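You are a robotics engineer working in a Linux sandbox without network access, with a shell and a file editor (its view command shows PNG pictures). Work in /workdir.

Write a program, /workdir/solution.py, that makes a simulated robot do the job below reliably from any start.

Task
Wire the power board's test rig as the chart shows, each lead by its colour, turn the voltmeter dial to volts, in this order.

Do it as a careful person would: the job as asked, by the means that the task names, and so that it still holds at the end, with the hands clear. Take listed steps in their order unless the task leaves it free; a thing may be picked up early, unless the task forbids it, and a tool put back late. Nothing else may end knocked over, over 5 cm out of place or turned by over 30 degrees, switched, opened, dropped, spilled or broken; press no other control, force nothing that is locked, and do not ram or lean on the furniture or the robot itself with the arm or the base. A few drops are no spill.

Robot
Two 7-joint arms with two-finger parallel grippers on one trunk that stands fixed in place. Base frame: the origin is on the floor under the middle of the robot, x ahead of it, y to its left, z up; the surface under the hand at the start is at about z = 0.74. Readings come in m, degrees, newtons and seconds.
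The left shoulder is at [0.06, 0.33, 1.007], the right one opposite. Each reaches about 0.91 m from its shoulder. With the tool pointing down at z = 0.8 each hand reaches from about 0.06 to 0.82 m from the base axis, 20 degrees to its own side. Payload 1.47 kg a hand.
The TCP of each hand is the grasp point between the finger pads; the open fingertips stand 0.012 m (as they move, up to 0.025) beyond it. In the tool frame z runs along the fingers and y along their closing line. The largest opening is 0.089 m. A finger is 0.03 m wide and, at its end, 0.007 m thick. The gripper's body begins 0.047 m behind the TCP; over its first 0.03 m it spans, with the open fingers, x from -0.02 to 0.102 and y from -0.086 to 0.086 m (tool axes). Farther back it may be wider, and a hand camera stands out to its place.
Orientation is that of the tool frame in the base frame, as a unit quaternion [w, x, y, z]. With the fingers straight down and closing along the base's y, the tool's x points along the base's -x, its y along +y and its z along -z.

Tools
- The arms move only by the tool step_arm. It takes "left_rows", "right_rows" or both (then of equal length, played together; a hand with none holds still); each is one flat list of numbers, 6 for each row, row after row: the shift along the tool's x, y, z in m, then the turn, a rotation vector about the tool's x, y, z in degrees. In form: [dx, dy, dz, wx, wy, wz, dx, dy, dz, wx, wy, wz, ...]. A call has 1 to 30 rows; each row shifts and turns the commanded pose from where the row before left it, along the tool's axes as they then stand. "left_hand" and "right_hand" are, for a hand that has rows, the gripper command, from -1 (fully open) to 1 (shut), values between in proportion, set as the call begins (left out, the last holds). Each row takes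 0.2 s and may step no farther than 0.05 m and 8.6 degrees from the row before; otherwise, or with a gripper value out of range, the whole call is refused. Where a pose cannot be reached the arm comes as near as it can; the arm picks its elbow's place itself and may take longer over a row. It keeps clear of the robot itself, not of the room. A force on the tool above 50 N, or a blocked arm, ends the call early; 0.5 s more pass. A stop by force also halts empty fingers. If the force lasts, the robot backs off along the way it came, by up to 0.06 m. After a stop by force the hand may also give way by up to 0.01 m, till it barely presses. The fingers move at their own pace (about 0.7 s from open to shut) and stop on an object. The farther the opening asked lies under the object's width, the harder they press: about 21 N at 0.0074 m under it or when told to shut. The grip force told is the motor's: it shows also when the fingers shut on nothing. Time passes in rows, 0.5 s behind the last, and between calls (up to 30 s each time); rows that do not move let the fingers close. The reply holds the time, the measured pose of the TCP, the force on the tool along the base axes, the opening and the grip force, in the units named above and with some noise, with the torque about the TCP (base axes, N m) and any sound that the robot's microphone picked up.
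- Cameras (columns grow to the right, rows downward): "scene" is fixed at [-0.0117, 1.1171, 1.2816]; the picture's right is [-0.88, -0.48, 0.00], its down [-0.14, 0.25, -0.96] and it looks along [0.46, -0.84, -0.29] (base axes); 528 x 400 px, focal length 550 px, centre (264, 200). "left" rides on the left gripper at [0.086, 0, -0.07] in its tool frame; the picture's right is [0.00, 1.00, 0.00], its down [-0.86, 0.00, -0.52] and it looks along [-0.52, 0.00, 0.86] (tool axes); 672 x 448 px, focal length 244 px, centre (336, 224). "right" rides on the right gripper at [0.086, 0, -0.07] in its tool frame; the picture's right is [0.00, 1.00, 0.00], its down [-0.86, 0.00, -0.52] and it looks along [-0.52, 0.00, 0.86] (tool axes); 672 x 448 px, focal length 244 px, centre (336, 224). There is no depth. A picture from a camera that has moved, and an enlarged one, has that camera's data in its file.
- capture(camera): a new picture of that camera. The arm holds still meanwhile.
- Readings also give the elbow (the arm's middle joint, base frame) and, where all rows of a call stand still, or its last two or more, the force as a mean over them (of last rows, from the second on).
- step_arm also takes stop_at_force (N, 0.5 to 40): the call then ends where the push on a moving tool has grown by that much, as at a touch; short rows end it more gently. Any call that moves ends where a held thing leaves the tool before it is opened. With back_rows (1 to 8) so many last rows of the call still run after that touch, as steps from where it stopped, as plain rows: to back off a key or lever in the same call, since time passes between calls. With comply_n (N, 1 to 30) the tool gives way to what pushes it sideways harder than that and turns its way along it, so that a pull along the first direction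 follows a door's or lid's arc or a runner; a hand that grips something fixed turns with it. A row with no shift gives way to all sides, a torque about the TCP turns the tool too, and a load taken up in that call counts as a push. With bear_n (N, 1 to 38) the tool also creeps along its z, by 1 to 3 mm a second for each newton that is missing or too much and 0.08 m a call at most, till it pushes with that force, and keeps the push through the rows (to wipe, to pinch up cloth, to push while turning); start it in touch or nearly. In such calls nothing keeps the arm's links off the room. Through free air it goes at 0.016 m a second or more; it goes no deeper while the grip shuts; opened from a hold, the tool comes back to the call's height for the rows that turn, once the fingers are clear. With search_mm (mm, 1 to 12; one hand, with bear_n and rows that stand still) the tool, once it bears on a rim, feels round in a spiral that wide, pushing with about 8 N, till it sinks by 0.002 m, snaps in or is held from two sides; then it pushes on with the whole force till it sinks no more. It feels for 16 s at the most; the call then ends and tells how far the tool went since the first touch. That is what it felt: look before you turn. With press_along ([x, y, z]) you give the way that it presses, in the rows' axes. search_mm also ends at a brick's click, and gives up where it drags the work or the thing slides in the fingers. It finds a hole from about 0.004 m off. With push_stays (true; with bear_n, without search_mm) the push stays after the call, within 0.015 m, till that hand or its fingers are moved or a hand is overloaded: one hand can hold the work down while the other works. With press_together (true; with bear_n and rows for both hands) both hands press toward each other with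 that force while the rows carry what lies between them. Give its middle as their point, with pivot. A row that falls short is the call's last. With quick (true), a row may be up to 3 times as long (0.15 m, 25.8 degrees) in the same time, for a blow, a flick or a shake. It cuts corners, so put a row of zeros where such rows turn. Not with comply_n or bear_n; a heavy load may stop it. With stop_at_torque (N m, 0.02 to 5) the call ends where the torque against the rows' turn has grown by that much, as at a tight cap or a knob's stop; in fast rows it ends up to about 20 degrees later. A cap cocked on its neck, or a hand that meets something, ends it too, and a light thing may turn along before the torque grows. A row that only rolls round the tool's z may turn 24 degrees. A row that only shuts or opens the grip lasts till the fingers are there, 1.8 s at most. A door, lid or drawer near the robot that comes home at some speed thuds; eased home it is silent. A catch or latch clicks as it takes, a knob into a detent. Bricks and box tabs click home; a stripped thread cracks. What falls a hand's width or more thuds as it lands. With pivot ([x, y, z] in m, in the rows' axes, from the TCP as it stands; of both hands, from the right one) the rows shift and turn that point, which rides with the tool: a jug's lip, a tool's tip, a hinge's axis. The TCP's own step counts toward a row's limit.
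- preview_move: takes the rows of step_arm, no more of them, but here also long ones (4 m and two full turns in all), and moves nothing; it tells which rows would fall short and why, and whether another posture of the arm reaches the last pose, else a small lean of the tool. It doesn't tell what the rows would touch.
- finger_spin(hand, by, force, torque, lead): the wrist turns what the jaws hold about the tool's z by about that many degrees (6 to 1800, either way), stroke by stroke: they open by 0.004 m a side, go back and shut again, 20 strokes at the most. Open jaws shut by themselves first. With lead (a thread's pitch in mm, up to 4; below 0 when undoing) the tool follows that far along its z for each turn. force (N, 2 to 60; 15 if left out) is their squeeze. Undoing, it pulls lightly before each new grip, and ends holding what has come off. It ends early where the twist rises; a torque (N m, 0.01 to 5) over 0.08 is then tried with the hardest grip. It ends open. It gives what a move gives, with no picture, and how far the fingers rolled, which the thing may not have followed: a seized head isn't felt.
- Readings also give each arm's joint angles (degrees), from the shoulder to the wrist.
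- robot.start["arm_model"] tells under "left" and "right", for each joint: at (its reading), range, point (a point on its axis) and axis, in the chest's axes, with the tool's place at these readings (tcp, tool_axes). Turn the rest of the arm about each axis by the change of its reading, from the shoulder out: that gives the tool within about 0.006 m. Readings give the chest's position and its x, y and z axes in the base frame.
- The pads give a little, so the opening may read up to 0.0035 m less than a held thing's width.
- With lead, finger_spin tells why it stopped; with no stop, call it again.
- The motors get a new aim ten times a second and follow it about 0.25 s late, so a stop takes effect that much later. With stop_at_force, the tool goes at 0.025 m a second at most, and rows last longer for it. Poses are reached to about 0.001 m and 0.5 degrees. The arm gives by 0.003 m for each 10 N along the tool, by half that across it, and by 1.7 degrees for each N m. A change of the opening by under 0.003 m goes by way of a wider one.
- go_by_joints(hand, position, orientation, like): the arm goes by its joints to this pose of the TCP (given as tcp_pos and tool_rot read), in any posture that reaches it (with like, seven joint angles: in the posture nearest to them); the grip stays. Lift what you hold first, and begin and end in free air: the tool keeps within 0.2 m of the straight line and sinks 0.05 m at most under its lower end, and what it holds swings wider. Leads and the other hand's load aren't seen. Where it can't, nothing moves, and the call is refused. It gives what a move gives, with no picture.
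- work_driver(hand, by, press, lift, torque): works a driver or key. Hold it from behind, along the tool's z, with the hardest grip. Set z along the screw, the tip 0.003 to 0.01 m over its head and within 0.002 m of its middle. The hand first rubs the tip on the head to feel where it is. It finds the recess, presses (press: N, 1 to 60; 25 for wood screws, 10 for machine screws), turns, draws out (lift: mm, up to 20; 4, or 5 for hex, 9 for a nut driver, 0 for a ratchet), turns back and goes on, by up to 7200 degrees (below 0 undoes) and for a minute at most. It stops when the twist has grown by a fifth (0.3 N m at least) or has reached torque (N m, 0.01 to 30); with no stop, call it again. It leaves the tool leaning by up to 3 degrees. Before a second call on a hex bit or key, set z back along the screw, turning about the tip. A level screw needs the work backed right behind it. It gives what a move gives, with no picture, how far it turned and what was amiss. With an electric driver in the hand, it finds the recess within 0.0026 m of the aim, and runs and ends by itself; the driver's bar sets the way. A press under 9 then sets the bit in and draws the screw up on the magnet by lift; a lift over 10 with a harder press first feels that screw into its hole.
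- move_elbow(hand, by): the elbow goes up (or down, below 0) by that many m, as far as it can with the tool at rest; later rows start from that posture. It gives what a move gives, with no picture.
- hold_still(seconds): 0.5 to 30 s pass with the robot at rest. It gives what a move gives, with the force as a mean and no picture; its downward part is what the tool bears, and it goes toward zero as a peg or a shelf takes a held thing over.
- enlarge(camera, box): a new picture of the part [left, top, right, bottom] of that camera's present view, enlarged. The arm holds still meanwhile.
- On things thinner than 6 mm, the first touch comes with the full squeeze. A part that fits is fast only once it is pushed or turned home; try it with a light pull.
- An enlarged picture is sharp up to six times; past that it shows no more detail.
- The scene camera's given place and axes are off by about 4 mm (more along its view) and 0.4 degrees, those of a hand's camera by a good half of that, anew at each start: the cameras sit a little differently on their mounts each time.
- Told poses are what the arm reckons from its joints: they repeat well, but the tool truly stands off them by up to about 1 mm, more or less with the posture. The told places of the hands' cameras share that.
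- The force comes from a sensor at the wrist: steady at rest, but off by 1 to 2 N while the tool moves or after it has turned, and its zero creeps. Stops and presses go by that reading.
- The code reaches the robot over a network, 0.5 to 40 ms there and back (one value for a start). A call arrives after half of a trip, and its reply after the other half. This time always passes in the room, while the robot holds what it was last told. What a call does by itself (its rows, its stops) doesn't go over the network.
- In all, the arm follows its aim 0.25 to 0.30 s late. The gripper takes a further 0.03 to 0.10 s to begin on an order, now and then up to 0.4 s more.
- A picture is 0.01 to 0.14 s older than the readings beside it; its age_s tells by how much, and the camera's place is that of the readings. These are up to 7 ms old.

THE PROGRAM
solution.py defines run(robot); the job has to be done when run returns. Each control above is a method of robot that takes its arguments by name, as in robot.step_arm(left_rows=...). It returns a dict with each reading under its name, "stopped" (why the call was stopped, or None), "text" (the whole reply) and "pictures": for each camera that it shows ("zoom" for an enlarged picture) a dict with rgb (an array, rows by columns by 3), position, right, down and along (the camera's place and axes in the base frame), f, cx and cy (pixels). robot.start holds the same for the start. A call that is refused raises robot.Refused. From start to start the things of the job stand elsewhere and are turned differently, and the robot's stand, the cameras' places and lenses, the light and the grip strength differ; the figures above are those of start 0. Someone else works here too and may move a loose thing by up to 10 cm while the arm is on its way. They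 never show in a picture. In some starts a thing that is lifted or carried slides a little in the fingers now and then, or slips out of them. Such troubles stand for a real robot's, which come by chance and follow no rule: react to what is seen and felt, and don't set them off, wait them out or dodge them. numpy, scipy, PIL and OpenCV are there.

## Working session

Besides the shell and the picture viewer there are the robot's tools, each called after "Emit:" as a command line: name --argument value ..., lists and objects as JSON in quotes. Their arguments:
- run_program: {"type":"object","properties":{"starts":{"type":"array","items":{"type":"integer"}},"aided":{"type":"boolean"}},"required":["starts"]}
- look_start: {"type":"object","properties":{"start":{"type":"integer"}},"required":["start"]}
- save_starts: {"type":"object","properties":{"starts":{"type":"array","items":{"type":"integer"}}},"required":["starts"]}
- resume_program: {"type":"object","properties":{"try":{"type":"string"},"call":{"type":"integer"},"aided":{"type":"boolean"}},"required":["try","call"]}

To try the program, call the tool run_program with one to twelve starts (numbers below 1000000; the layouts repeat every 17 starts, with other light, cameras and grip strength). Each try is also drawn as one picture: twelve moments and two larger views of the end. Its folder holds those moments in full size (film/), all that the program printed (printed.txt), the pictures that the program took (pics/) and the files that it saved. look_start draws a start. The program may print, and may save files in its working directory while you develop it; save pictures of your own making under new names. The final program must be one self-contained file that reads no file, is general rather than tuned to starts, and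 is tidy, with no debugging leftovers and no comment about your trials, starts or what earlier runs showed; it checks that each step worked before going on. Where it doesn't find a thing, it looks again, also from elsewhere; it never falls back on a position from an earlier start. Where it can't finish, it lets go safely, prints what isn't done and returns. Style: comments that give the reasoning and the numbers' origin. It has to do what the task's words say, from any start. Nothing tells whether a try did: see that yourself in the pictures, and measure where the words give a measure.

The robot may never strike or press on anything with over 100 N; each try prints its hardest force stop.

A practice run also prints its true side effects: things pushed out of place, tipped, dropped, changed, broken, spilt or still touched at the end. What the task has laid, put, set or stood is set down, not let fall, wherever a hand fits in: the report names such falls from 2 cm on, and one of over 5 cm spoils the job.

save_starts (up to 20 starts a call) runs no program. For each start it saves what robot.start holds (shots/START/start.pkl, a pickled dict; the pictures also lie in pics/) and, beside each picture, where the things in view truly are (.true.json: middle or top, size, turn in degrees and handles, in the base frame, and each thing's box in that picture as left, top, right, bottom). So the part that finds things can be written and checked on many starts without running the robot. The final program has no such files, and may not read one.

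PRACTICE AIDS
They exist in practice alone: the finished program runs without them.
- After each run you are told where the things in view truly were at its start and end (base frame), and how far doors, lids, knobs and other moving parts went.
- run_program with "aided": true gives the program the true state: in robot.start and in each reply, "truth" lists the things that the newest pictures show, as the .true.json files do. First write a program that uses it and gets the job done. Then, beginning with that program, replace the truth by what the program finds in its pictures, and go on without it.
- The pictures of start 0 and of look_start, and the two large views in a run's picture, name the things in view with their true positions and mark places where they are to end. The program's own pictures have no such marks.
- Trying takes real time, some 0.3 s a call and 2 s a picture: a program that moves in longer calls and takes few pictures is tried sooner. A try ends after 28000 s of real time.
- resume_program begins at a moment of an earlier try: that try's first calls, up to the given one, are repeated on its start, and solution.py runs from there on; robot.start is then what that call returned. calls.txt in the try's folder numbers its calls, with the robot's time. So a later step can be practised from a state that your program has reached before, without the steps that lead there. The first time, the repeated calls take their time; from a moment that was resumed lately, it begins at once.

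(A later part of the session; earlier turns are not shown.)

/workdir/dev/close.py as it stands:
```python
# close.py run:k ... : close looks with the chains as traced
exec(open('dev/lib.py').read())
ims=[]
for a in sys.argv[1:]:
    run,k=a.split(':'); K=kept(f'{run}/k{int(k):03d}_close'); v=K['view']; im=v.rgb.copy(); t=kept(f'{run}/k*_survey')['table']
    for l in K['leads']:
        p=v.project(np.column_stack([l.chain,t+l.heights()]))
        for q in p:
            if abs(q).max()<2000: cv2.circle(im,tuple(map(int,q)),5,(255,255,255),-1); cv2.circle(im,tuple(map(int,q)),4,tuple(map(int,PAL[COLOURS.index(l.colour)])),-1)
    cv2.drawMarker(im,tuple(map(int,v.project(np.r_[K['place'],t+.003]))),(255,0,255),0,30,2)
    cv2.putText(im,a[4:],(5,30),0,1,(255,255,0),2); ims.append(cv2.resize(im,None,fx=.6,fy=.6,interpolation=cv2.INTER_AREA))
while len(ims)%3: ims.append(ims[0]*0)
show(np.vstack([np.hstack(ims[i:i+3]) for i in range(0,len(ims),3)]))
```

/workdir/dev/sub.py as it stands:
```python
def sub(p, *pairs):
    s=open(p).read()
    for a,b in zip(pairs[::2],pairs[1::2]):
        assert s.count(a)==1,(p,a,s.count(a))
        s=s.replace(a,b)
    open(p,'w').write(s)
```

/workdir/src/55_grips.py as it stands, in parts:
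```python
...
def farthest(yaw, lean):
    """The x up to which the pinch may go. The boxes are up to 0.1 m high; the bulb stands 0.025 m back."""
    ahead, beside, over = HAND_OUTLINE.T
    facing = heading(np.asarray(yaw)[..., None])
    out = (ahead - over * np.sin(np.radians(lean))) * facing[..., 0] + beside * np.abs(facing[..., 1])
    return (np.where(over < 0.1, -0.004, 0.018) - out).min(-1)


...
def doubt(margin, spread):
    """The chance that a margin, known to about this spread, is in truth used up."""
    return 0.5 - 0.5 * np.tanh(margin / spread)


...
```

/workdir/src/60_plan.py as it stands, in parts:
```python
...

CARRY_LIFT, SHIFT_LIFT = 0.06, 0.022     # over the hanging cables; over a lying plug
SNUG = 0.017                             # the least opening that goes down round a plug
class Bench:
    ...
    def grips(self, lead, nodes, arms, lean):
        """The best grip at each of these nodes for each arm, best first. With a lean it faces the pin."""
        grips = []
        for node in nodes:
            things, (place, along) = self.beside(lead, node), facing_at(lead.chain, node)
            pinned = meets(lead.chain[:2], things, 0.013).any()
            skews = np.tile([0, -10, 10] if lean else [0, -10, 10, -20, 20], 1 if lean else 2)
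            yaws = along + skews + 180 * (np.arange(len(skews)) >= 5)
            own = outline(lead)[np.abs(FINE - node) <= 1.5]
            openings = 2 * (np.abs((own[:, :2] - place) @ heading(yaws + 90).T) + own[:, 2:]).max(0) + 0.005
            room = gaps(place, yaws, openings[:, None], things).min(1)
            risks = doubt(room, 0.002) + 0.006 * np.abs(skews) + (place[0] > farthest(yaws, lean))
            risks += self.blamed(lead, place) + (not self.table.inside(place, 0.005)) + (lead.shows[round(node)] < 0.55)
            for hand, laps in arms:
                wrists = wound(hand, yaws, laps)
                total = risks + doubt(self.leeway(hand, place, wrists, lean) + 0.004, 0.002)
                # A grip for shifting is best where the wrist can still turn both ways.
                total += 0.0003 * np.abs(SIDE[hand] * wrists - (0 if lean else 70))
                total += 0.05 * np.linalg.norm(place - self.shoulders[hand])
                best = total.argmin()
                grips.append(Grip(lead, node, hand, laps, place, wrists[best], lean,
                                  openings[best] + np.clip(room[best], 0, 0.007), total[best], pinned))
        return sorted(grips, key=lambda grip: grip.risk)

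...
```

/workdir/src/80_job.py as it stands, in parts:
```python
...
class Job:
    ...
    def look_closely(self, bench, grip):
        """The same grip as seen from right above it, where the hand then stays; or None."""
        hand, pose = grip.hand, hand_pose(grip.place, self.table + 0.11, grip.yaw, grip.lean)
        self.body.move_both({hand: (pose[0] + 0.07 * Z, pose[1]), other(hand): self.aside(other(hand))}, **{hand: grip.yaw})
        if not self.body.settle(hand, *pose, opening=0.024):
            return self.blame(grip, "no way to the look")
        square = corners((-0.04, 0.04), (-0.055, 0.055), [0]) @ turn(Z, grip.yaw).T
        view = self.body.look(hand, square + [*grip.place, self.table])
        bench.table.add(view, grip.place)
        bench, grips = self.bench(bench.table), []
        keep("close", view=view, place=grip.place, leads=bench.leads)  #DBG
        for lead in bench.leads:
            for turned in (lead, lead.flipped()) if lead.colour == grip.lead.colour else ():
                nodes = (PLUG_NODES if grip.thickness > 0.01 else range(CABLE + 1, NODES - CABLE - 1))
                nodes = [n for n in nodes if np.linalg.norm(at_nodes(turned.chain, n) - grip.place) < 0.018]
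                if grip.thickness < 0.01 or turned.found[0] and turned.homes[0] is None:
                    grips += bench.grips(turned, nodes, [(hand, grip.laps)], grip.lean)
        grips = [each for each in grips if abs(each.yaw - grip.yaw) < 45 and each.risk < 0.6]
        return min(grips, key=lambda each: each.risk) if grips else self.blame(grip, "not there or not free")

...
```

Emit:
run_program --starts '[33,28,34,35]'

```text
start 33: the program ran to its end; ended at 954 s after 418 calls; force stops 0; side effects: none; picture: runs/018_start33/film.png
truly, at the start (base frame, m): red test lead middle [0.396, 0.169, 0.743]; red test plug middle [0.526, 0.162, 0.746], turned 75.0 degrees; red test plug middle [0.511, 0.108, 0.746], turned 75.0 degrees; yellow test lead middle [0.488, 0.319, 0.743]; yellow test plug middle [0.615, 0.349, 0.746], turned 91.0 degrees; yellow test plug middle [0.616, 0.293, 0.746], turned 91.0 degrees; blue test lead middle [0.507, -0.18, 0.743]; blue test plug middle [0.588, -0.078, 0.746], turned 127.0 degrees; blue test plug middle [0.624, -0.121, 0.746], turned 130.0 degrees; green test lead middle [0.461, 0.1, 0.743]; green test plug middle [0.591, 0.096, 0.746], turned 75.0 degrees; green test plug middle [0.577, 0.042, 0.746], turned 74.0 degrees; black test lead middle [0.454, -0.208, 0.745]; black test plug middle [0.585, -0.225, 0.746], turned 71.0 degrees; black test plug middle [0.564, -0.277, 0.746], turned 75.0 degrees; voltmeter dial middle [0.685, -0.285, 0.848], turned to 0.0 degrees (shut 0.0, open 120.0)
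truly, at the end (base frame, m): red test lead middle [0.51, 0.31, 0.76]; red test plug middle [0.633, 0.376, 0.782], turned 90.0 degrees; red test plug middle [0.633, 0.241, 0.782], turned 90.0 degrees; yellow test lead middle [0.525, 0.197, 0.759]; yellow test plug middle [0.633, 0.324, 0.782], turned 90.0 degrees; yellow test plug middle [0.633, 0.067, 0.782], turned 90.0 degrees; blue test lead middle [0.564, 0.053, 0.771]; blue test plug middle [0.633, 0.021, 0.782], turned 90.0 degrees; blue test plug middle [0.633, 0.195, 0.782], turned 90.0 degrees; green test lead middle [0.538, -0.096, 0.763]; green test plug middle [0.633, -0.071, 0.782], turned 90.0 degrees; green test plug middle [0.633, -0.208, 0.782], turned 90.0 degrees; black test lead middle [0.566, -0.126, 0.77]; black test plug middle [0.633, -0.26, 0.782], turned 90.0 degrees; black test plug middle [0.633, -0.117, 0.782], turned 90.0 degrees; voltmeter dial middle [0.685, -0.285, 0.848], turned to 60.3 degrees (shut 0.0, open 120.0)
truly, parts that move: voltmeter dial turns from 0 (shut) to 120 (open) degrees: 0 at the start, 0 to 60.3 on the way, 60.3 at the end
All five leads are wired as the chart shows, and the dial is at VOLTS.

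start 28: the program ran to its end; ended at 1030 s after 465 calls; force stops 0; side effects: none; picture: runs/018_start28/film.png
truly, at the start (base frame, m): red test lead middle [0.369, -0.074, 0.743]; red test plug middle [0.468, 0.011, 0.746], turned 118.0 degrees; red test plug middle [0.494, -0.039, 0.746], turned 118.0 degrees; yellow test lead middle [0.413, 0.041, 0.743]; yellow test plug middle [0.527, 0.104, 0.746], turned 106.0 degrees; yellow test plug middle [0.543, 0.05, 0.746], turned 106.0 degrees; blue test lead middle [0.442, -0.217, 0.743]; blue test plug middle [0.566, -0.166, 0.746], turned 105.0 degrees; blue test plug middle [0.565, -0.208, 0.746], turned 108.0 degrees; green test lead middle [0.452, -0.087, 0.743]; green test plug middle [0.575, -0.045, 0.746], turned 97.0 degrees; green test plug middle [0.582, -0.101, 0.746], turned 97.0 degrees; black test lead middle [0.45, -0.296, 0.743]; black test plug middle [0.578, -0.258, 0.746], turned 101.0 degrees; black test plug middle [0.575, -0.318, 0.746], turned 94.0 degrees; voltmeter dial middle [0.685, -0.385, 0.848], turned to 0.0 degrees (shut 0.0, open 120.0)
truly, at the end (base frame, m): red test lead middle [0.519, 0.179, 0.759]; red test plug middle [0.633, 0.276, 0.782], turned 90.0 degrees; red test plug middle [0.633, 0.141, 0.782], turned 90.0 degrees; yellow test lead middle [0.548, 0.095, 0.762]; yellow test plug middle [0.633, -0.033, 0.782], turned 90.0 degrees; yellow test plug middle [0.633, 0.224, 0.782], turned 90.0 degrees; blue test lead middle [0.525, 0.022, 0.758]; blue test plug middle [0.633, 0.095, 0.782], turned 90.0 degrees; blue test plug middle [0.633, -0.079, 0.782], turned 90.0 degrees; green test lead middle [0.546, -0.18, 0.761]; green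 test plug middle [0.633, -0.171, 0.782], turned 90.0 degrees; green test plug middle [0.633, -0.308, 0.782], turned 90.0 degrees; black test lead middle [0.513, -0.282, 0.76]; black test plug middle [0.633, -0.217, 0.782], turned 90.0 degrees; black test plug middle [0.633, -0.36, 0.782], turned 90.0 degrees; voltmeter dial middle [0.685, -0.385, 0.848], turned to 60.1 degrees (shut 0.0, open 120.0)
truly, parts that move: voltmeter dial turns from 0 (shut) to 120 (open) degrees: 0 at the start, 0 to 60.1 on the way, 60.1 at the end
All five leads are wired as the chart shows, and the dial is at VOLTS.

start 34: the program ran to its end; ended at 833 s after 374 calls; force stops 0; side effects: none; picture: runs/018_start34/film.png
truly, at the start (base frame, m): red test lead middle [0.413, 0.193, 0.743]; red test plug middle [0.544, 0.2, 0.746], turned 81.0 degrees; red test plug middle [0.535, 0.145, 0.746], turned 81.0 degrees; yellow test lead middle [0.39, 0.316, 0.743]; yellow test plug middle [0.52, 0.319, 0.746], turned 79.0 degrees; yellow test plug middle [0.509, 0.264, 0.746], turned 79.0 degrees; blue test lead middle [0.37, -0.143, 0.743]; blue test plug middle [0.499, -0.117, 0.746], turned 93.0 degrees; blue test plug middle [0.496, -0.173, 0.746], turned 90.0 degrees; green test lead middle [0.331, -0.107, 0.744]; green test plug middle [0.432, -0.024, 0.746], turned 124.0 degrees; green test plug middle [0.434, -0.038, 0.746], turned 128.0 degrees; black test lead middle [0.404, -0.258, 0.743]; black test plug middle [0.527, -0.302, 0.746], turned 58.0 degrees; black test plug middle [0.498, -0.35, 0.746], turned 58.0 degrees; voltmeter dial middle [0.635, -0.285, 0.848], turned to 0.0 degrees (shut 0.0, open 120.0)
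truly, at the end (base frame, m): red test lead middle [0.48, 0.312, 0.767]; red test plug middle [0.583, 0.376, 0.782], turned 90.0 degrees; red test plug middle [0.583, 0.241, 0.782], turned 90.0 degrees; yellow test lead middle [0.479, 0.211, 0.761]; yellow test plug middle [0.583, 0.324, 0.782], turned 90.0 degrees; yellow test plug middle [0.583, 0.067, 0.782], turned 90.0 degrees; blue test lead middle [0.48, 0.108, 0.762]; blue test plug middle [0.583, 0.021, 0.782], turned 90.0 degrees; blue test plug middle [0.583, 0.195, 0.782], turned 90.0 degrees; green test lead middle [0.474, -0.14, 0.762]; green test plug middle [0.583, -0.208, 0.782], turned 90.0 degrees; green test plug middle [0.583, -0.071, 0.782], turned 90.0 degrees; black test lead middle [0.475, -0.189, 0.76]; black test plug middle [0.583, -0.26, 0.782], turned 90.0 degrees; black test plug middle [0.583, -0.117, 0.782], turned 90.0 degrees; voltmeter dial middle [0.635, -0.285, 0.848], turned to 60.1 degrees (shut 0.0, open 120.0)
truly, parts that move: voltmeter dial turns from 0 (shut) to 120 (open) degrees: 0 at the start, 0 to 60.1 on the way, 60.1 at the end
All five leads are wired as the chart shows, and the dial is at VOLTS.

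start 35: the program ran to its end; ended at 1024 s after 455 calls; force stops 0; side effects: none; picture: runs/018_start35/film.png
truly, at the start (base frame, m): red test lead middle [0.419, 0.189, 0.743]; red test plug middle [0.548, 0.209, 0.746], turned 86.0 degrees; red test plug middle [0.544, 0.153, 0.746], turned 86.0 degrees; yellow test lead middle [0.327, 0.258, 0.741]; yellow test plug middle [0.447, 0.309, 0.746], turned 101.0 degrees; yellow test plug middle [0.458, 0.254, 0.746], turned 101.0 degrees; blue test lead middle [0.405, -0.123, 0.745]; blue test plug middle [0.534, -0.135, 0.746], turned 72.0 degrees; blue test plug middle [0.517, -0.197, 0.746], turned 69.0 degrees; green test lead middle [0.396, 0.03, 0.743]; green test plug middle [0.517, -0.018, 0.746], turned 56.0 degrees; green test plug middle [0.486, -0.064, 0.746], turned 56.0 degrees; black test lead middle [0.481, -0.172, 0.744]; black test plug middle [0.596, -0.23, 0.746], turned 53.0 degrees; black test plug middle [0.563, -0.276, 0.746], turned 54.0 degrees; voltmeter dial middle [0.685, -0.285, 0.848], turned to 0.0 degrees (shut 0.0, open 120.0)
truly, at the end (base frame, m): red test lead middle [0.525, 0.302, 0.758]; red test plug middle [0.633, 0.241, 0.782], turned 90.0 degrees; red test plug middle [0.633, 0.376, 0.782], turned 90.0 degrees; yellow test lead middle [0.546, 0.195, 0.764]; yellow test plug middle [0.633, 0.067, 0.782], turned 90.0 degrees; yellow test plug middle [0.633, 0.324, 0.782], turned 91.0 degrees; blue test lead middle [0.551, 0.053, 0.771]; blue test plug middle [0.633, 0.021, 0.782], turned 90.0 degrees; blue test plug middle [0.633, 0.195, 0.782], turned 90.0 degrees; green test lead middle [0.51, -0.142, 0.76]; green test plug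 middle [0.633, -0.071, 0.782], turned 90.0 degrees; green test plug middle [0.633, -0.208, 0.782], turned 90.0 degrees; black test lead middle [0.559, -0.131, 0.767]; black test plug middle [0.633, -0.26, 0.782], turned 90.0 degrees; black test plug middle [0.633, -0.117, 0.782], turned 90.0 degrees; voltmeter dial middle [0.685, -0.285, 0.848], turned to 59.9 degrees (shut 0.0, open 120.0)
truly, parts that move: voltmeter dial turns from 0 (shut) to 120 (open) degrees: 0 at the start, 0 to 59.9 on the way, 59.9 at the end
All five leads are wired as the chart shows, and the dial is at VOLTS.
```

```bash
cd /workdir; python dev/sum.py '018_*' | cut -c1-190 | grep -v '^DIAL\|^rig\|^$\|^All'; grep -c PULL runs/018_*/log.txt
```

```text
== 018_start28
k003 n0 bla11r y4 r0.03 t-0.1 [-1.3 0.1 2.3] 
k006 n1 gre10r y7 r0.03 t0.1 [-1. 0.2 1.4] 
k009 n2 yel1l y16 r0.03 t-0.0 [-1.3 -0.2 2.3] 
k012 n3 gre8r y17 r0.03 t0.1 [-0.7 0.2 1.2] 
k015 n4 [('blue', (np.True_, False))] 5 red0l y43 r0.04 t-0.0 search [-0.3 -0.6 -1. ] 
k018 n5 red2l y-59 r2.05 S:red 12 right [-86. 16.] -93 [-131. 135. -78.] -1.54 t0.2 t-0.6
k021 n5 yel5r y-68 r0.05 t0.2 [1.2 0.4 0.4] 
k024 n6 red2l y-61 r0.23 FAIL not there or not free
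k027 n6 blu6r y18 r0.03 t-0.0 [-0.9 -0.1 1.8] 
k030 n7 bla9r y11 r0.86 S:black 11 right [-147. -212.] 19 [-280. -254. 14.] -0.44 t0.2 t-0.2
k033 n7 bla9r y23 r0.03 t0.1 [-0.5 0. 0.8] 
k036 n8 red2l y-61 r0.29 FAIL not there or not free
k039 n8 blu3r y-42 r2.04 S:blue 17 left [-190. -25.] 18 [-279. 97. 48.] -0.82 t0.1 t0.4
k042 n8 blu3l y31 r0.04 t-0.1 [-2.3 0.1 1.4] 
k045 n9 red2l y-61 r0.45 t0.2 [ 0.8 -0.1 0.7] 
k048 n10 p0 -0.1 p1 0.2 p2 -0.6 p3 -0.2 p5 -0.5 p6 0.1 p8 0.7 p9 -0.4 p10 0.2 p11 -0.3
k049 n10
k052 n10
== 018_start33
k003 n0 yel1l y1 r0.03 t-0.2 [-0.3 -0.3 2.3] 
k006 n1 bla11r y-20 r0.03 t0.3 [-1.6 -0.2 1.2] 
k009 n2 gre10r y-15 r0.04 t0.1 [-0.4 -0. 1.6] 
k012 n3 red0l y-16 r0.03 t0.1 [ 0.1 -0. 1.7] 
k015 n4 blu6r y37 r0.04 t-0.3 [1.2 0. 0.3] 
k018 n5 gre8l y37 r0.04 t0.2 [ 0.1 -0.4 1.4] 
k021 n6 yel5l y10 r0.03 t0.2 [-2.2 -0.4 3. ] 
k024 n7 red2l y285 r0.11 t0.2 [-1.6 -0.3 3.2] 
k027 n8 blu3l y21 r1.1 S:blue 8 left [ -68. -171.] 23 [-119. -123. -58.] -0.51 t0.1 t0.3
k030 n8 blu3l y-62 r0.05 t0.0 [ 1.5 -0.1 0.4] 
k033 n9 bla9r y-83 r1.01 S:black 14 left [-135. -86.] 75 [-121. -140. 72.] -0.37 t0.4 t0.0
k036 n9 bla9r y-105 r0.05 t0.1 [-0.5 -0.1 0.4] 
k039 n10 p0 -0.4 p1 -0.2 p2 0.6 p3 -0.0 p5 0.1 p6 -0.0 p8 -0.1 p9 0.5 p10 0.4 p11 -0.1
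k040 n10
k043 n10
== 018_start34
k003 n0 yel1l y-10 r0.03 t-0.0 [-1.7 -0.1 2.5] 
k006 n1 yel5l y-4 r0.02 t-0.6 [-0.2 0.1 1.2] 
k009 n2 blu6r y3 r0.02 t-0.0 [ 0.4 -0.3 1.5] 
k012 n3 red2l y-9 r0.03 t-0.5 [ 1. -0.2 1.5] 
k015 n4 bla11r y-32 r0.03 t-0.2 [-2.1 0.1 1.2] 
k018 n5 red0l y-23 r0.12 t0.1 [1.4 0. 0.7] 
k021 n6 blu3l y-35 r0.04 t-0.5 [ 0.1 -0.1 0.9] 
k024 n7 gre8r y12 r1.03 S:green 14 left [-255. -93.] 26 [-215. -163. 6.] -1.12 t-0.2 t-0.7
k027 n7 bla9r y-25 r0.03 t-0.1 [-0.5 -0.2 0.8] 
k030 n8 gre8r y40 r0.04 t-0.3 [-0.4 -0.3 1.3] 
k033 n9 gre10r y38 r0.04 t-0.1 [ 0.2 -0.1 0.4] 
k036 n10 p0 -0.0 p1 -0.4 p2 0.2 p3 0.0 p5 -0.6 p6 -0.0 p8 0.4 p9 0.1 p10 0.1 p11 0.5
k037 n10
k040 n10
== 018_start35
k003 n0 yel5l y11 r0.02 t0.2 [-0.3 0.1 1.1] 
k006 n1 red2l y-4 r0.03 t0.1 search [-1.4 -1.2 0.7] 
k009 n2 red0l y4 r0.03 t0.1 [-0.2 -0.1 2.2] 
k012 n3 blu6r y-18 r0.08 t0.3 [ 0.7 -0.2 0.9] 
k015 n4 bla9r y-78 r0.05 FAIL not there or not free
k018 n4 yel1l y98 r1.05 S:yellow 10 left [-149. 203.] 94 [-241. 152. 101.] -0.74 t0.4 t-0.1
k021 n4 yel1l y117 r0.05 t0.2 [ 0.6 -0.1 0.4] 
k024 n5 bla9r y-78 r0.19 FAIL not there or not free
k027 n5 blu3l y-47 r1.05 S:blue 12 right [-182. -149.] -44 [-291. -48. -65.] -1.71 t0.5 t0.3
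k030 n5 blu3l y-55 r0.04 t0.3 [ 0.5 -0.4 1.3] 
k033 n6 bla9r y-74 r0.05 t0.2 search [-1.8 -0.3 -2.3] 
k036 n7 bla11r y-77 r0.05 t0.3 [ 0.3 -0.5 0.7] 
k039 n8 gre10r y-31 r0.03 t0.2 search [-3.7 -0.2 -1.4] 
k042 n9 gre8r y43 r1.01 S:green 9 left [-156. -91.] 49 [-207. -92. 59.] -0.81 t0.4 t0.2
k045 n9 gre8l y63 r0.05 t0.2 [0.3 0.1 0.7] 
k048 n10 p0 0.4 p1 0.2 p2 1.8 p3 0.2 p5 0.2 p6 -0.1 p8 0.0 p9 0.2 p10 0.6 p11 -0.5
k049 n10
k052 n10
runs/018_start28/log.txt:1
runs/018_start33/log.txt:0
runs/018_start34/log.txt:0
runs/018_start35/log.txt:0
```

```bash
cd /workdir; export OMP_NUM_THREADS=1; grep -B5 -A5 PULL runs/018_start28/log.txt | cut -c1-200; ls runs/018_start28 | grep -E 'k02[4-7]|k03[6-9]'| tr '\n' ' '; python dev/close.py 018_start28:26 018_start28:38 018_start28:47 018_start35:17 018_start35:26 018_start35:35
```

```text
  touch 0.4
  673.7 l [-286.7   90.3   25.3] yaw 66 F[1.3, -0.7, 2.2] o13.3 j[ 67  15 -20  11 -76] 
  674.9 l [-286.8   90.6   40.8] yaw 66 F[0.3, -0.1, 0.2] o13.3 j[ 68  12 -21   9 -74] 
  677.0 l [-286.2   90.4   81.4] yaw 66 F[0.5, -0.3, -0.3] o13.3 j[ 68   6 -22   4 -71] 
  679.8 l [-285.4   90.2  127.2] yaw 66 F[2.2, -0.8, -0.5] o13.5 j[ 68   0 -22   0 -68] stopped in row 6 : changed by as much as was asked; the commanded pose now lies on the row's line, as far along 
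  PULL [ 2.2 -0.8 -0.5]
  681.3 l [-261.9   84.7  126.2] yaw 66 F[-0.1, 0.4, -0.1] o13.3 j[ 66   4 -22   2 -71] 
  688.9 l [-261.4   85.   301.3] yaw 66 F[-0.1, -0.4, -0.2] o13.3 j[ 65  -7 -19  -2 -68] 
  691.5 l [-189.8  209.4  390. ] yaw -0 F[-0.2, 0.6, 0.1] o13.3 j[  60   -8  -31   -4 -151] 
  691.5 r [-190.  -209.8  390.1] yaw -0 F[-0.5, 0.1, 0.0] o31.7 j[  67  -23  -46  -16 -157] 
  692.6 r [-189.8 -209.9  390.2] yaw -0 F[-0.4, 0.0, 0.2] o31.7 j[  48  -18  -32   -9 -164] 
k024_survey.pkl k025_wire.pkl k026_close.pkl k027_survey.pkl k036_survey.pkl k037_wire.pkl k038_close.pkl k039_survey.pkl 
```

View /tmp/a.png

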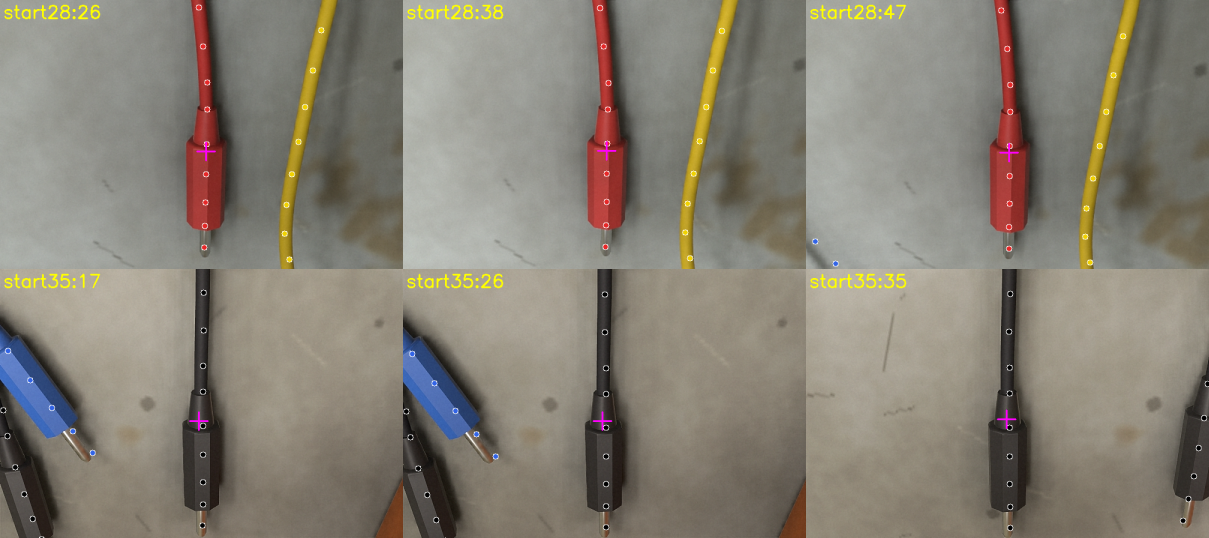

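```bash
cd /workdir; cat src/20_calibrate.py src/30_rig.py src/40_read.py src/45_dial.py
```

```text
# ---------------------------------------------------------------- camera mounts

# Straight edges of the wide open +y finger that the hand's camera sees against the background, in
# the tool frame, as measured on the gripper: its end, the pad's end, the pad's far side, its back.
FINGER_EDGES = np.array([
    [[0.01387, 0.05190, 0.01174], [0.01387, 0.04790, 0.01174]],
    [[0.00900, 0.04458, 0.01042], [-0.01100, 0.04458, 0.01042]],
    [[-0.01404, 0.04442, 0.00600], [-0.01404, 0.04442, -0.02200]],
    [[0.01387, 0.05305, -0.00400], [0.01387, 0.05305, 0.00900]]])
MOUNT_SPREAD = np.array([0.004] * 3 + [np.radians(0.2)] * 3)    # how far a camera may sit off


class Mount:
    """How a hand's camera sits off its told place, from views of its own fingers (tool frame).

    The fingers are black, so the brightest of several pictures shows them on a clean ground."""

    def __init__(self, views):
        grey = np.max([v.rgb.max(2) for v in views], 0).astype(float)
        self.told = View(grey, np.mean([v.position for v in views], 0), views[0].axes, views[0].lens)
        edges = np.concatenate([FINGER_EDGES, FINGER_EDGES[:, ::-1] * [1, -1, 1]])
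        self.points = np.linspace(edges[:, 0], edges[:, 1], 10, axis=1).reshape(-1, 3)
        along = unit(self.told.project(edges[:, 1]) - self.told.project(edges[:, 0]))
        self.outward = out = np.repeat(along[:, ::-1] * [-1, 1], 10, axis=0)

        def brightness(pixels):
            return ndimage.map_coordinates(grey, [pixels[..., 1], pixels[..., 0]], order=1, mode="nearest")

        # A first shift: the one that puts dark inside the outline and bright outside it.
        shifts = np.array(list(itertools.product(np.arange(-0.014, 0.0141, 0.001), repeat=3)))
        pixels = self.told.project(self.points - (shifts @ self.told.axes)[:, None])
        contrast = np.log((brightness(pixels + 2 * out) + 20) / (brightness(pixels - 2 * out) + 20))
        self.error = np.r_[shifts[contrast.mean(1).argmax()], 0, 0, 0]
        for reach in (4.0, 2.5):
            pixels, steps = self.camera().project(self.points), np.linspace(-reach, reach, 33)
            rise = np.diff(brightness(pixels[:, None] + steps[:, None] * out[:, None]), axis=1)
            rise = np.maximum(rise, 0) ** 3 + 1e-9
            self.found = pixels + out * (rise @ (steps[1:] + steps[:-1]) / 2 / rise.sum(1))[:, None]
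            fit = optimize.least_squares(self.misfit, self.error, x_scale=MOUNT_SPREAD, loss="soft_l1")
            self.error = fit.x
        self.sure = np.median(np.abs(fit.fun)) < 0.6

    def camera(self):
        return self.told.remounted(self.error)

    def misfit(self, error):
        off = ((self.told.remounted(error).project(self.points) - self.found) * self.outward).sum(1)
        # Blur and gamma move all edges outward alike, and the ten points of an edge share its error.
        return np.r_[(off - np.median(off)) / 0.7, error / MOUNT_SPREAD]


# ---------------------------------------------------------------- the rig
# The rig frame has the row of sockets along its y, centred, and x = 0 in their faces; z is the base's.

SOCKET_RADIUS = 0.009   # the black disc round each hole
SOCKET_HEIGHT = 0.042   # of the holes over the table, as the boxes are built


def discs_on_plane(view, x, y_range, z_range, pixel):
    """Black discs of a socket's size on an upright plane, as rows of (x, y, z, score)."""
    origin = np.array([x, y_range[1], z_range[1]])
    size = int((y_range[1] - y_range[0]) / pixel), int((z_range[1] - z_range[0]) / pixel)
    flat, seen = view.flatten(origin, -Y * pixel, -Z * pixel, size)
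    half = int(0.012 / pixel)
    radius = np.hypot(*np.mgrid[-half:half + 1, -half:half + 1])
    disc = np.clip(radius - SOCKET_RADIUS / pixel + 0.5, 0, 1).astype(np.float32)
    grey = flat.max(2)
    score = cv2.matchTemplate(grey, disc, cv2.TM_CCOEFF_NORMED)
    inside, outside = (cv2.matchTemplate(grey, k / k.sum(), cv2.TM_CCORR) for k in (1 - disc, disc))
    whole = cv2.erode(seen.astype(np.uint8), np.ones(disc.shape, np.uint8))[half:-half, half:-half] > 0
    score[~whole | (inside > 0.75 * outside)] = 0
    return np.array([[x, origin[1] - (u + half) * pixel, origin[2] - (v + half) * pixel, s]
                     for u, v, s in peaks(score, 0.6, 2 * half + 1)]).reshape(-1, 4)


def find_socket_row(views):
    """Rough places of the sockets from two views, by trying planes over the arms' whole reach."""
    matches = []
    for x in np.arange(0.40, 0.90, 0.005):
        a, b = (discs_on_plane(v, x, (-0.7, 0.7), (0.68, 0.92), 0.0015) for v in views)
        gap = np.abs(a[:, None] - b[None, :])
        matches += [(a[i] + b[j]) / 2 for i, j in np.argwhere((gap[..., 1] < 0.004) & (gap[..., 2] < 0.008))]
    matches, best = np.array(matches).reshape(-1, 4), np.zeros((0, 4))
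    for yaw, anchor in itertools.product(sorted(range(-20, 21), key=abs), matches):
        in_row = matches[(np.abs((matches - anchor)[:, :2] @ heading(yaw)) < 0.006)
                         & (np.abs(matches[:, 2] - anchor[2]) < 0.005)]
        in_row = in_row[np.argsort(in_row[:, 1])]
        in_row = in_row[np.r_[True, np.diff(in_row[:, 1]) > 0.02]]
        if len(in_row) > len(best):
            best = in_row
    return best[:, :3]


def row_frame(sockets):
    """Origin and axes of the frame that a row of sockets spans."""
    slope, x = np.polyfit(sockets[:, 1], sockets[:, 0], 1)
    y = (sockets[:, 1].min() + sockets[:, 1].max()) / 2
    return np.array([x + slope * y, y, 0.0]), turn(Z, -np.degrees(np.arctan(slope)))


def measure_sockets(shots, mounts, height):
    """The sockets from left to right, adjusted together with both mounts to all (hand, told view)."""
    sightings = []
    for number, (hand, told) in enumerate(shots):
        view = told.remounted(mounts[hand].error)
        sightings += [[number, *view.project(disc[:3]), *disc[:3]]
                      for disc in discs_on_plane(view, 0.0, (-0.6, 0.6), (height - 0.02, height + 0.02), 0.0005)
                      if disc[3] > 0.75 and unit(disc[:3] - view.position)[0] > 0.5]
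    sightings = np.array(sorted(sightings, key=lambda s: -s[4])).reshape(-1, 6)
    groups = np.split(sightings, np.nonzero(np.diff(sightings[:, 4]) < -0.015)[0] + 1)
    groups = [g for g in groups if len(g) >= 3]
    if len(groups) < 4:
        return np.zeros((0, 3))
    sightings = np.vstack(groups)
    which = np.repeat(np.arange(len(groups)), [len(g) for g in groups])

    def misfit(p):
        errors, sockets = dict(zip(HANDS, p[:12].reshape(2, 6))), p[12:].reshape(-1, 3)
        parts = [mounts[hand].misfit(errors[hand]) for hand in HANDS]
        for number, (hand, told) in enumerate(shots):
            mine = sightings[:, 0] == number
            points = sockets[which[mine]]
            metres = np.linalg.norm(points - told.position, axis=1)[:, None] / told.lens[0, 0]
            off = told.remounted(errors[hand]).project(points) - sightings[mine, 1:3]
            parts.append((off * metres / 0.001).ravel())     # the arm's own 1 mm is the noise here
        return np.concatenate(parts)

    start = np.r_[mounts["left"].error, mounts["right"].error, np.ravel([g[:, 3:].mean(0) for g in groups])]
    fit = optimize.least_squares(misfit, start, x_scale=0.001, loss="soft_l1", max_nfev=15).x
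    mounts["left"].error, mounts["right"].error = fit[:6], fit[6:12]
    return fit[12:].reshape(-1, 3)


# ---------------------------------------------------------------- colours and print

COLOURS = ("red", "yellow", "green", "blue", "black")
HUES = (0.0, 49.0, 135.0, 220.0)     # of the first four, in degrees


def colour_of(ratio, dark=0.48):
    """Index in COLOURS, or -1, for pixels given as their ratio to a grey or white ground."""
    hue, saturation, value = np.moveaxis(cv2.cvtColor(ratio.astype(np.float32), cv2.COLOR_RGB2HSV), -1, 0)
    off = np.abs(wrap(hue[..., None] - HUES))
    index = off.argmin(-1)
    # Yellow has to be stronger than the others, since the table's stains are a pale brown.
    coloured = (off.min(-1) < 30) & (saturation > np.array([0.35, 0.42, 0.3, 0.33])[index]) & (value > 0.25)
    return np.where(coloured, index, np.where((value < dark) & (saturation < 0.45), 4, -1))


def ink_of(flat, stroke):
    """How much darker than its surroundings each pixel is, from 0 to 1, for strokes up to that wide."""
    grey = flat.max(2)
    return 1 - (grey + 1) / (cv2.morphologyEx(grey, cv2.MORPH_CLOSE, np.ones((stroke, stroke), np.uint8)) + 1)


@dataclass
class Word:
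    box: np.ndarray      # left, top, right, bottom
    ink: np.ndarray

    @property
    def middle(self):
        return (self.box[:2] + self.box[2:] - 1) / 2

    def likeness(self, other):
        """Correlation of two words brought to one size, less their difference in shape."""
        a, b = (cv2.GaussianBlur(cv2.resize(w.ink, (96, 24), interpolation=cv2.INTER_AREA), (0, 0), 1.5)
                for w in (self, other))
        shape = self.ink.shape[0] * other.ink.shape[1] / (self.ink.shape[1] * other.ink.shape[0])
        return np.corrcoef(a.ravel(), b.ravel())[0, 1] - abs(np.log(shape))

    @classmethod
    def typeset(cls, text):
        sheet = np.zeros((80, 60 * len(text)), np.uint8)
        cv2.putText(sheet, text, (10, 60), cv2.FONT_HERSHEY_SIMPLEX, 2.0, 255, 7, cv2.LINE_AA)
        left, top, width, height = cv2.boundingRect(sheet)
        return cls(np.array([0, 0, width, height]), sheet[top:top + height, left:left + width] / np.float32(255))


def words_in(ink, lowest, highest):
    """Words from left to right: capitals of a height in this range, side by side on one line."""
    stats = cv2.connectedComponentsWithStats((ink > 0.33).astype(np.uint8))[2][1:]
    boxes = []
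    for left, top, width, height, area in stats[np.argsort(stats[:, 0])]:
        if not lowest <= height <= highest or area < 0.2 * width * height:
            continue
        for box in boxes:
            # Letters stand up to 0.2 of their height apart, words 0.38 or more.
            if abs(top - box[1]) < 0.3 * height and left - box[2] < 0.29 * height:
                box[1:] = min(box[1], top), max(box[2], left + width), max(box[3], top + height)
                break
        else:
            boxes.append([left, top, left + width, top + height])
    return [Word(np.array(b), ink[b[1]:b[3], b[0]:b[2]].astype(np.float32))
            for b in boxes if b[2] - b[0] > 0.5 * (b[3] - b[1])]     # a lone upright stroke is part of a frame


class Legend:
    """The words printed on the boxes: each socket's own label, and the title of its box."""

    def __init__(self, views, sockets):
        gaps = -np.diff(sockets[:, 1])
        self.box = np.r_[0, np.cumsum(gaps > 1.4 * np.median(gaps))]     # a wide gap begins the next box
        self.labels, self.titles = [[] for _ in sockets], [[] for _ in range(self.box[-1] + 1)]
        pixel, level = 0.0004, sockets[:, 2].mean()
        self.level = level
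        origin = np.array([0.0, sockets[0, 1] + 0.04, level + 0.07])
        size = int((origin[1] - sockets[-1, 1] + 0.04) / pixel), int(0.06 / pixel)    # ends over the discs
        for view in views:
            flat, seen = view.flatten(origin, -Y * pixel, -Z * pixel, size)
            for word in words_in(ink_of(flat, 15) * seen, 0.009 / pixel, 0.0155 / pixel):
                y, z = origin[1:] - word.middle * pixel
                nearest = np.abs(sockets[:, 1] - y).argmin()
                if z - level > 0.026:
                    self.titles[self.box[nearest]].append(word)
                elif abs(sockets[nearest, 1] - y) < 0.003:     # a label cut by the picture's edge is off centre
                    self.labels[nearest].append(word)

    def title_likeness(self, word):
        return np.array([max(map(word.likeness, words), default=-1) for words in self.titles])

    def socket_named(self, title, label):
        """The socket that two words of the chart name, or None unless it fits well and best by far."""
        fits = np.array([self.title_likeness(title)[self.box],
                         [max(map(label.likeness, words), default=-1) for words in self.labels]])
        second, best = np.argsort(fits.sum(0))[-2:]
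        return best if fits[:, best].min() > 0.55 and (fits[:, best] - fits[:, second]).sum() > 0.15 else None


CHART_X = 0.19      # the chart stands behind the boxes; its distance only sets the scale of the print


def read_chart(view, legend):
    """The rows of the chart as {(colour, 0 or 1 for the bar's end): socket}."""
    level = legend.level
    flat, seen = view.flatten(np.array([CHART_X, 0.45, level + 0.55]), -Y * 0.001, -Z * 0.001, (900, 550))
    paper = cv2.morphologyEx(flat, cv2.MORPH_CLOSE, np.ones((31, 1), np.uint8))
    ratio = (flat + 1) / (paper + 1)
    # No letter or frame holds a solid bar of 60 x 4 mm.
    bars = cv2.morphologyEx(((ratio.min(2) < 0.55) & seen).astype(np.uint8), cv2.MORPH_OPEN, np.ones((5, 61), np.uint8))
    ink, ends = ink_of(flat, 11) * seen, {}
    for left, top, width, height, _ in cv2.connectedComponentsWithStats(bars)[2][1:]:
        row = top + height // 2
        colour = colour_of(np.median(ratio[row, left:left + width], 0)[None, None])[0, 0]
        words = words_in(ink[max(row - 15, 0):row + 16], 11, 27)
        before = [w for w in words if left - 200 < w.box[0] and w.box[2] < left - 3]
        after = [w for w in words if left + width + 3 < w.box[0] and w.box[2] < left + width + 200]
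        for end, pair in enumerate((before[-2:], after[:2])):
            whole = len(pair) == 2 and seen[row, max(pair[0].box[0] - 10, 0):pair[1].box[2] + 10].all()
            socket = legend.socket_named(*pair) if whole and colour >= 0 else None
            if socket is not None:
                ends[COLOURS[colour], end] = int(socket)
    return ends


# ---------------------------------------------------------------- the dial

DIAL_RADIUS = 0.018
DIAL_HEIGHT = 0.018      # of the grip bar's top over the meter's
POINTER_OFFSET = 0.0095  # from the dial's axis to the middle of the white stripe on the bar


def from_above(view, middle, half, pixel):
    """A level square of the view with the rig's x upward, and the function that gives a pixel's place."""
    origin, size = middle + [half, half, 0], int(2 * half / pixel)
    flat, seen = view.flatten(origin, -Y * pixel, -X * pixel, (size, size))
    return flat, seen, lambda pixels: origin - pixel * np.asarray(pixels) @ np.array([Y, X])


def find_pointer(view, middle):
    """Middle and yaw of the white stripe on a black knob, as seen on the level of middle; or None."""
    pixel = 0.0004
    flat, seen, place = from_above(view, middle, 0.09, pixel)
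    half = int(1.3 * DIAL_RADIUS / pixel)
    disc = (np.hypot(*np.mgrid[-half:half + 1, -half:half + 1]) > 0.92 * DIAL_RADIUS / pixel).astype(np.float32)
    plain = cv2.morphologyEx(flat.max(2), cv2.MORPH_OPEN, np.ones((15, 15), np.uint8))    # takes the stripe off
    _, score, _, (left, top) = cv2.minMaxLoc(cv2.matchTemplate(plain, disc, cv2.TM_CCOEFF_NORMED))
    white = (flat.min(2) * seen)[top:top + 2 * half + 1, left:left + 2 * half + 1]
    white = cv2.morphologyEx(white, cv2.MORPH_TOPHAT, np.ones((15, 15), np.uint8))
    _, labels = cv2.connectedComponents((white > 0.55 * white.max()).astype(np.uint8))
    if score < 0.6 or labels.max() == 0:
        return None
    stripe = place(np.argwhere(labels == np.bincount(labels.ravel())[1:].argmax() + 1)[:, ::-1] + [left, top])
    spreads, directions = np.linalg.eigh(np.cov(stripe[:, :2].T))
    axis = view.onto_level(place([left + half, top + half]), middle[2] - 0.7 * DIAL_HEIGHT)    # the knob's skirt is lower
    outward = (stripe.mean(0) - axis)[:2] @ directions[:, 1]
    if not 0.012 < np.sqrt(12 * spreads[1]) < 0.020:     # the stripe is 16 mm long
        return None
    return stripe.mean(0), yaw_of(directions[:, 1] * np.sign(outward))


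def measure_dial(views, guess):
    """The top of the dial's axis, the pointer's yaw and that of the VOLTS mark; or None."""
    pointers = [find_pointer(view, guess) for view in views]
    if None in pointers or abs(wrap(pointers[0][1] - pointers[1][1])) > 5:
        return None
    levels = guess[2] + np.arange(-0.03, 0.03, 0.0002)
    a, b = (view.onto_level(point[None], levels) for view, (point, _) in zip(views, pointers))
    meet = np.linalg.norm(a - b, axis=1).argmin()
    pointer = yaw_of(sum(heading(yaw) for _, yaw in pointers))
    centre = (a[meet] + b[meet]) / 2 - POINTER_OFFSET * np.r_[heading(pointer), 0]
    for view in views if np.linalg.norm(a[meet] - b[meet]) < 0.003 else ():
        flat, seen, place = from_above(view, centre - DIAL_HEIGHT * Z, 0.09, 0.0004)
        ink, volts = ink_of(flat, 11) * seen, Word.typeset("VOLTS")
        word = max(words_in(ink, 0.008 / 0.0004, 0.013 / 0.0004), key=volts.likeness, default=None)
        if word is None or volts.likeness(word) < 0.35:
            continue
        # The word's own tick lies 0.022 to 0.028 m from the axis, beside the word's nearer end.
        ends = (place([[word.box[0], word.middle[1]], [word.box[2], word.middle[1]]]) - centre)[:, :2]
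        yaws = yaw_of(min(ends, key=np.linalg.norm)) + np.arange(-15, 15.1, 0.5)
        ticks = (0.09 - np.linspace(0.024, 0.028, 9)[:, None, None] * heading(yaws)) / 0.0004
        dark = ndimage.map_coordinates(ink, np.moveaxis(ticks, -1, 0), order=1).min(0)
        if dark.max() > 0.3:
            return centre, pointer, np.average(yaws, weights=dark ** 4)
    return None
```

```bash
cd /workdir; awk '/k016_close/,/k018_survey/' runs/016_start28/log.txt | cut -c1-290 | tail -26; grep -h "depth" runs/01[0268]_*/log.txt | grep -c True;  grep "depth" runs/01[0268]_*/log.txt | grep False | cut -c1-100
```

```text
  243.1 r [ -96.8 -104.    26.4] yaw 14 F[0.2, 0.3, 0.3] o23.7 j[   7   24   10  -10 -168] stopped in row 9 : changed by as much as was asked; the commanded pose now lies on the row's line, as far along as the tool got
  touch 0.1
  243.9 r [ -96.8 -104.    26.4] yaw 14 F[0.1, 0.2, 0.2] o23.7 j[   7   24   10  -10 -168] 
  244.8 r [ -96.8 -104.    26.4] yaw 14 F[0.0, 0.2, 0.2] o12.0 j[   7   24   10  -10 -168] 
  252.6 r [-63.9 -11.2  71.6] yaw 0 F[-0.2, -0.2, -0.3] o12.0 j[  17   29   11  -13 -145] 
  254.4 r [-51.1 -10.7  63.3] yaw 0 F[-0.3, -0.2, -0.3] o12.0 j[  16   31   11  -12 -146] 
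  255.5 r [-50.9 -11.8  62.2] yaw -0 F[-0.2, 0.0, -0.4] o12.0 j[  16   32   11  -13 -145] 
  257.7 r [-36.9 -11.   62.5] yaw -0 F[-4.1, -1.1, 1.4] o12.0 j[  16   34   11  -13 -146] 
  261.5 r [-30.7 -11.3  59. ] yaw 0 F[0.8, 0.6, -0.4] o11.7 j[  16   36   11  -12 -147] stopped in row 16 : changed by as much as was asked; the commanded pose now lies on the row's line, as far along as the tool got
  278.6 r [-29.3 -10.4  63.3] yaw 0 F[-4.6, 0.3, -13.4] o11.7 j[  16   37   12  -14 -146] the right tool went since the first touch: [0.0015, 0.0006, 0.0041]
  295.4 r [-28.5  -8.7  62. ] yaw 0 F[-11.5, -4.5, -5.3] o11.7 j[  19   38   10  -19 -141] the right tool went since the first touch: [0.0008, 0.002, -0.0014]
  depth [-0.5 -2.5  0.4] False
  FAIL not plugged in
  297.4 r [-32.   -8.6  64.6] yaw 0 F[-5.9, -2.4, -0.6] o12.0 j[  18   36   10  -20 -140] stopped in row 7 : changed by as much as was asked; the commanded pose now lies on the row's line, as far along as the tool got
  298.3 r [-32.1  -9.2  64.6] yaw 1 F[-3.1, -1.9, -3.3] o11.7 j[  18   35   11  -20 -141] stopped in row 2 : changed by as much as was asked; the commanded pose now lies on the row's line, as far along as the tool got
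  299.3 r [-32.2  -9.4  63.4] yaw 0 F[-1.2, -0.2, -4.1] o11.7 j[  17   35   11  -19 -141] stopped in row 2 : changed by as much as was asked; the commanded pose now lies on the row's line, as far along as the tool got
  300.3 r [-31.8  -9.4  64.9] yaw 0 F[0.0, 0.2, -0.1] o19.5 j[  17   35   12  -19 -141] 
keep k017_wire
  301.5 r [-38.4  -9.1  80.1] yaw 0 F[0.2, 0.0, -0.1] o19.5 j[  16   33   12  -18 -142] 
  303.8 r [-50.   -9.2 120.4] yaw 0 F[0.0, -0.1, -0.1] o31.7 j[  16   27   14  -17 -142] 
  305.1 r [-64.8  -9.1 209.9] yaw 1 F[-0.2, -0.2, 0.2] o31.7 j[  15   19   16  -14 -144] 
  307.8 l [-170.2  300.3  389.8] yaw -0 F[0.4, -0.5, 0.0] o31.7 j[  71  -15  -49  -11 -157] 
  307.8 r [-168.6 -300.3  390.6] yaw -0 F[-0.2, -0.2, 0.0] o31.7 j[  48  -16  -45  -11 -175] 
  309.1 l [-170.4  299.9  389.8] yaw -0 F[0.3, -0.3, 0.1] o31.7 j[  47  -11  -30   -5 -162] 
  309.9 r [-170.3 -300.   390.2] yaw -0 F[-0.4, -0.2, 0.1] o31.7 j[  48  -16  -44  -11 -175] 
keep k018_survey
227
runs/012_start25/log.txt:  depth [ 3.4 -1.9 -1.4] False
runs/016_start28/log.txt:  depth [-0.5 -2.5  0.4] False
```

```bash
cd /workdir; export OMP_NUM_THREADS=1; cat > /tmp/e.py <<'E'
exec(open('dev/sub.py').read())
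sub('src/60_plan.py','CARRY_LIFT, SHIFT_LIFT = 0.06, 0.022      # over the hanging cables; over a lying plug','CARRY_LIFT, SHIFT_LIFT = 0.047, 0.022    # over the hanging cables; over a lying plug',
'(place[0] > farthest(yaws, lean))','doubt(farthest(yaws, lean) - place[0], 0.002)')
sub('src/80_job.py','each.risk < 0.6]','each.risk < 0.7]')
E
grep -n "^CARRY_LIFT" src/60_plan.py; python /tmp/e.py; python -m pyflakes --version; python -m pycodestyle --version; grep -v '#DBG' -n src/*.py | awk -F: '{l=$0; sub(/^[^:]*:[^:]*:/,"",l); if (length(l)>120) print $1":"$2": "length(l)}' | tr '\n' ' '; for w in contextlib dataclasses itertools Counter lru_cache cKDTree optimize; do echo $w $(cat src/*.py | grep -v '#DBG' | grep -c $w); done
```

```text
5:CARRY_LIFT, SHIFT_LIFT = 0.06, 0.022     # over the hanging cables; over a lying plug
src/45_dial.py:32: 122 src/50_leads.py:9: 121 src/50_leads.py:98: 121 src/50_leads.py:102: 124 src/50_leads.py:248: 121 src/50_leads.py:254: 121 src/55_grips.py:117: 122 src/55_grips.py:121: 125 src/60_plan.py:128: 147 src/60_plan.py:129: 131 src/60_plan.py:145: 121 src/60_plan.py:177: 121 src/70_body.py:76: 125 src/70_body.py:123: 131 src/80_job.py:80: 126 src/80_job.py:109: 124 src/80_job.py:245: 122 src/80_job.py:374: 125 src/80_job.py:377: 126 contextlib 2
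dataclasses 4
itertools 6
Counter 1
lru_cache 1
cKDTree 2
optimize 3Traceback (most recent call last):
  File "/tmp/e.py", line 2, in <module>
    sub('src/60_plan.py','CARRY_LIFT, SHIFT_LIFT = 0.06, 0.022      # over the hanging cables; over a lying plug','CARRY_LIFT, SHIFT_LIFT = 0.047, 0.022    # over the hanging cables; over a lying plug',
    ~~~^^^^^^^^^^^^^^^^^^^^^^^^^^^^^^^^^^^^^^^^^^^^^^^^^^^^^^^^^^^^^^^^^^^^^^^^^^^^^^^^^^^^^^^^^^^^^^^^^^^^^^^^^^^^^^^^^^^^^^^^^^^^^^^^^^^^^^^^^^^^^^^^^^^^^^^^^^^^^^^^^^^^^^^^^^^^^^^^^^^^^^^^^^^^^^^^^^^
    '(place[0] > farthest(yaws, lean))','doubt(farthest(yaws, lean) - place[0], 0.002)')
    ^^^^^^^^^^^^^^^^^^^^^^^^^^^^^^^^^^^^^^^^^^^^^^^^^^^^^^^^^^^^^^^^^^^^^^^^^^^^^^^^^^^^
  File "<string>", line 4, in sub
AssertionError: ('src/60_plan.py', 'CARRY_LIFT, SHIFT_LIFT = 0.06, 0.022      # over the hanging cables; over a lying plug', 0)
python3.13: No module named pyflakes
python3.13: No module named pycodestyle
```

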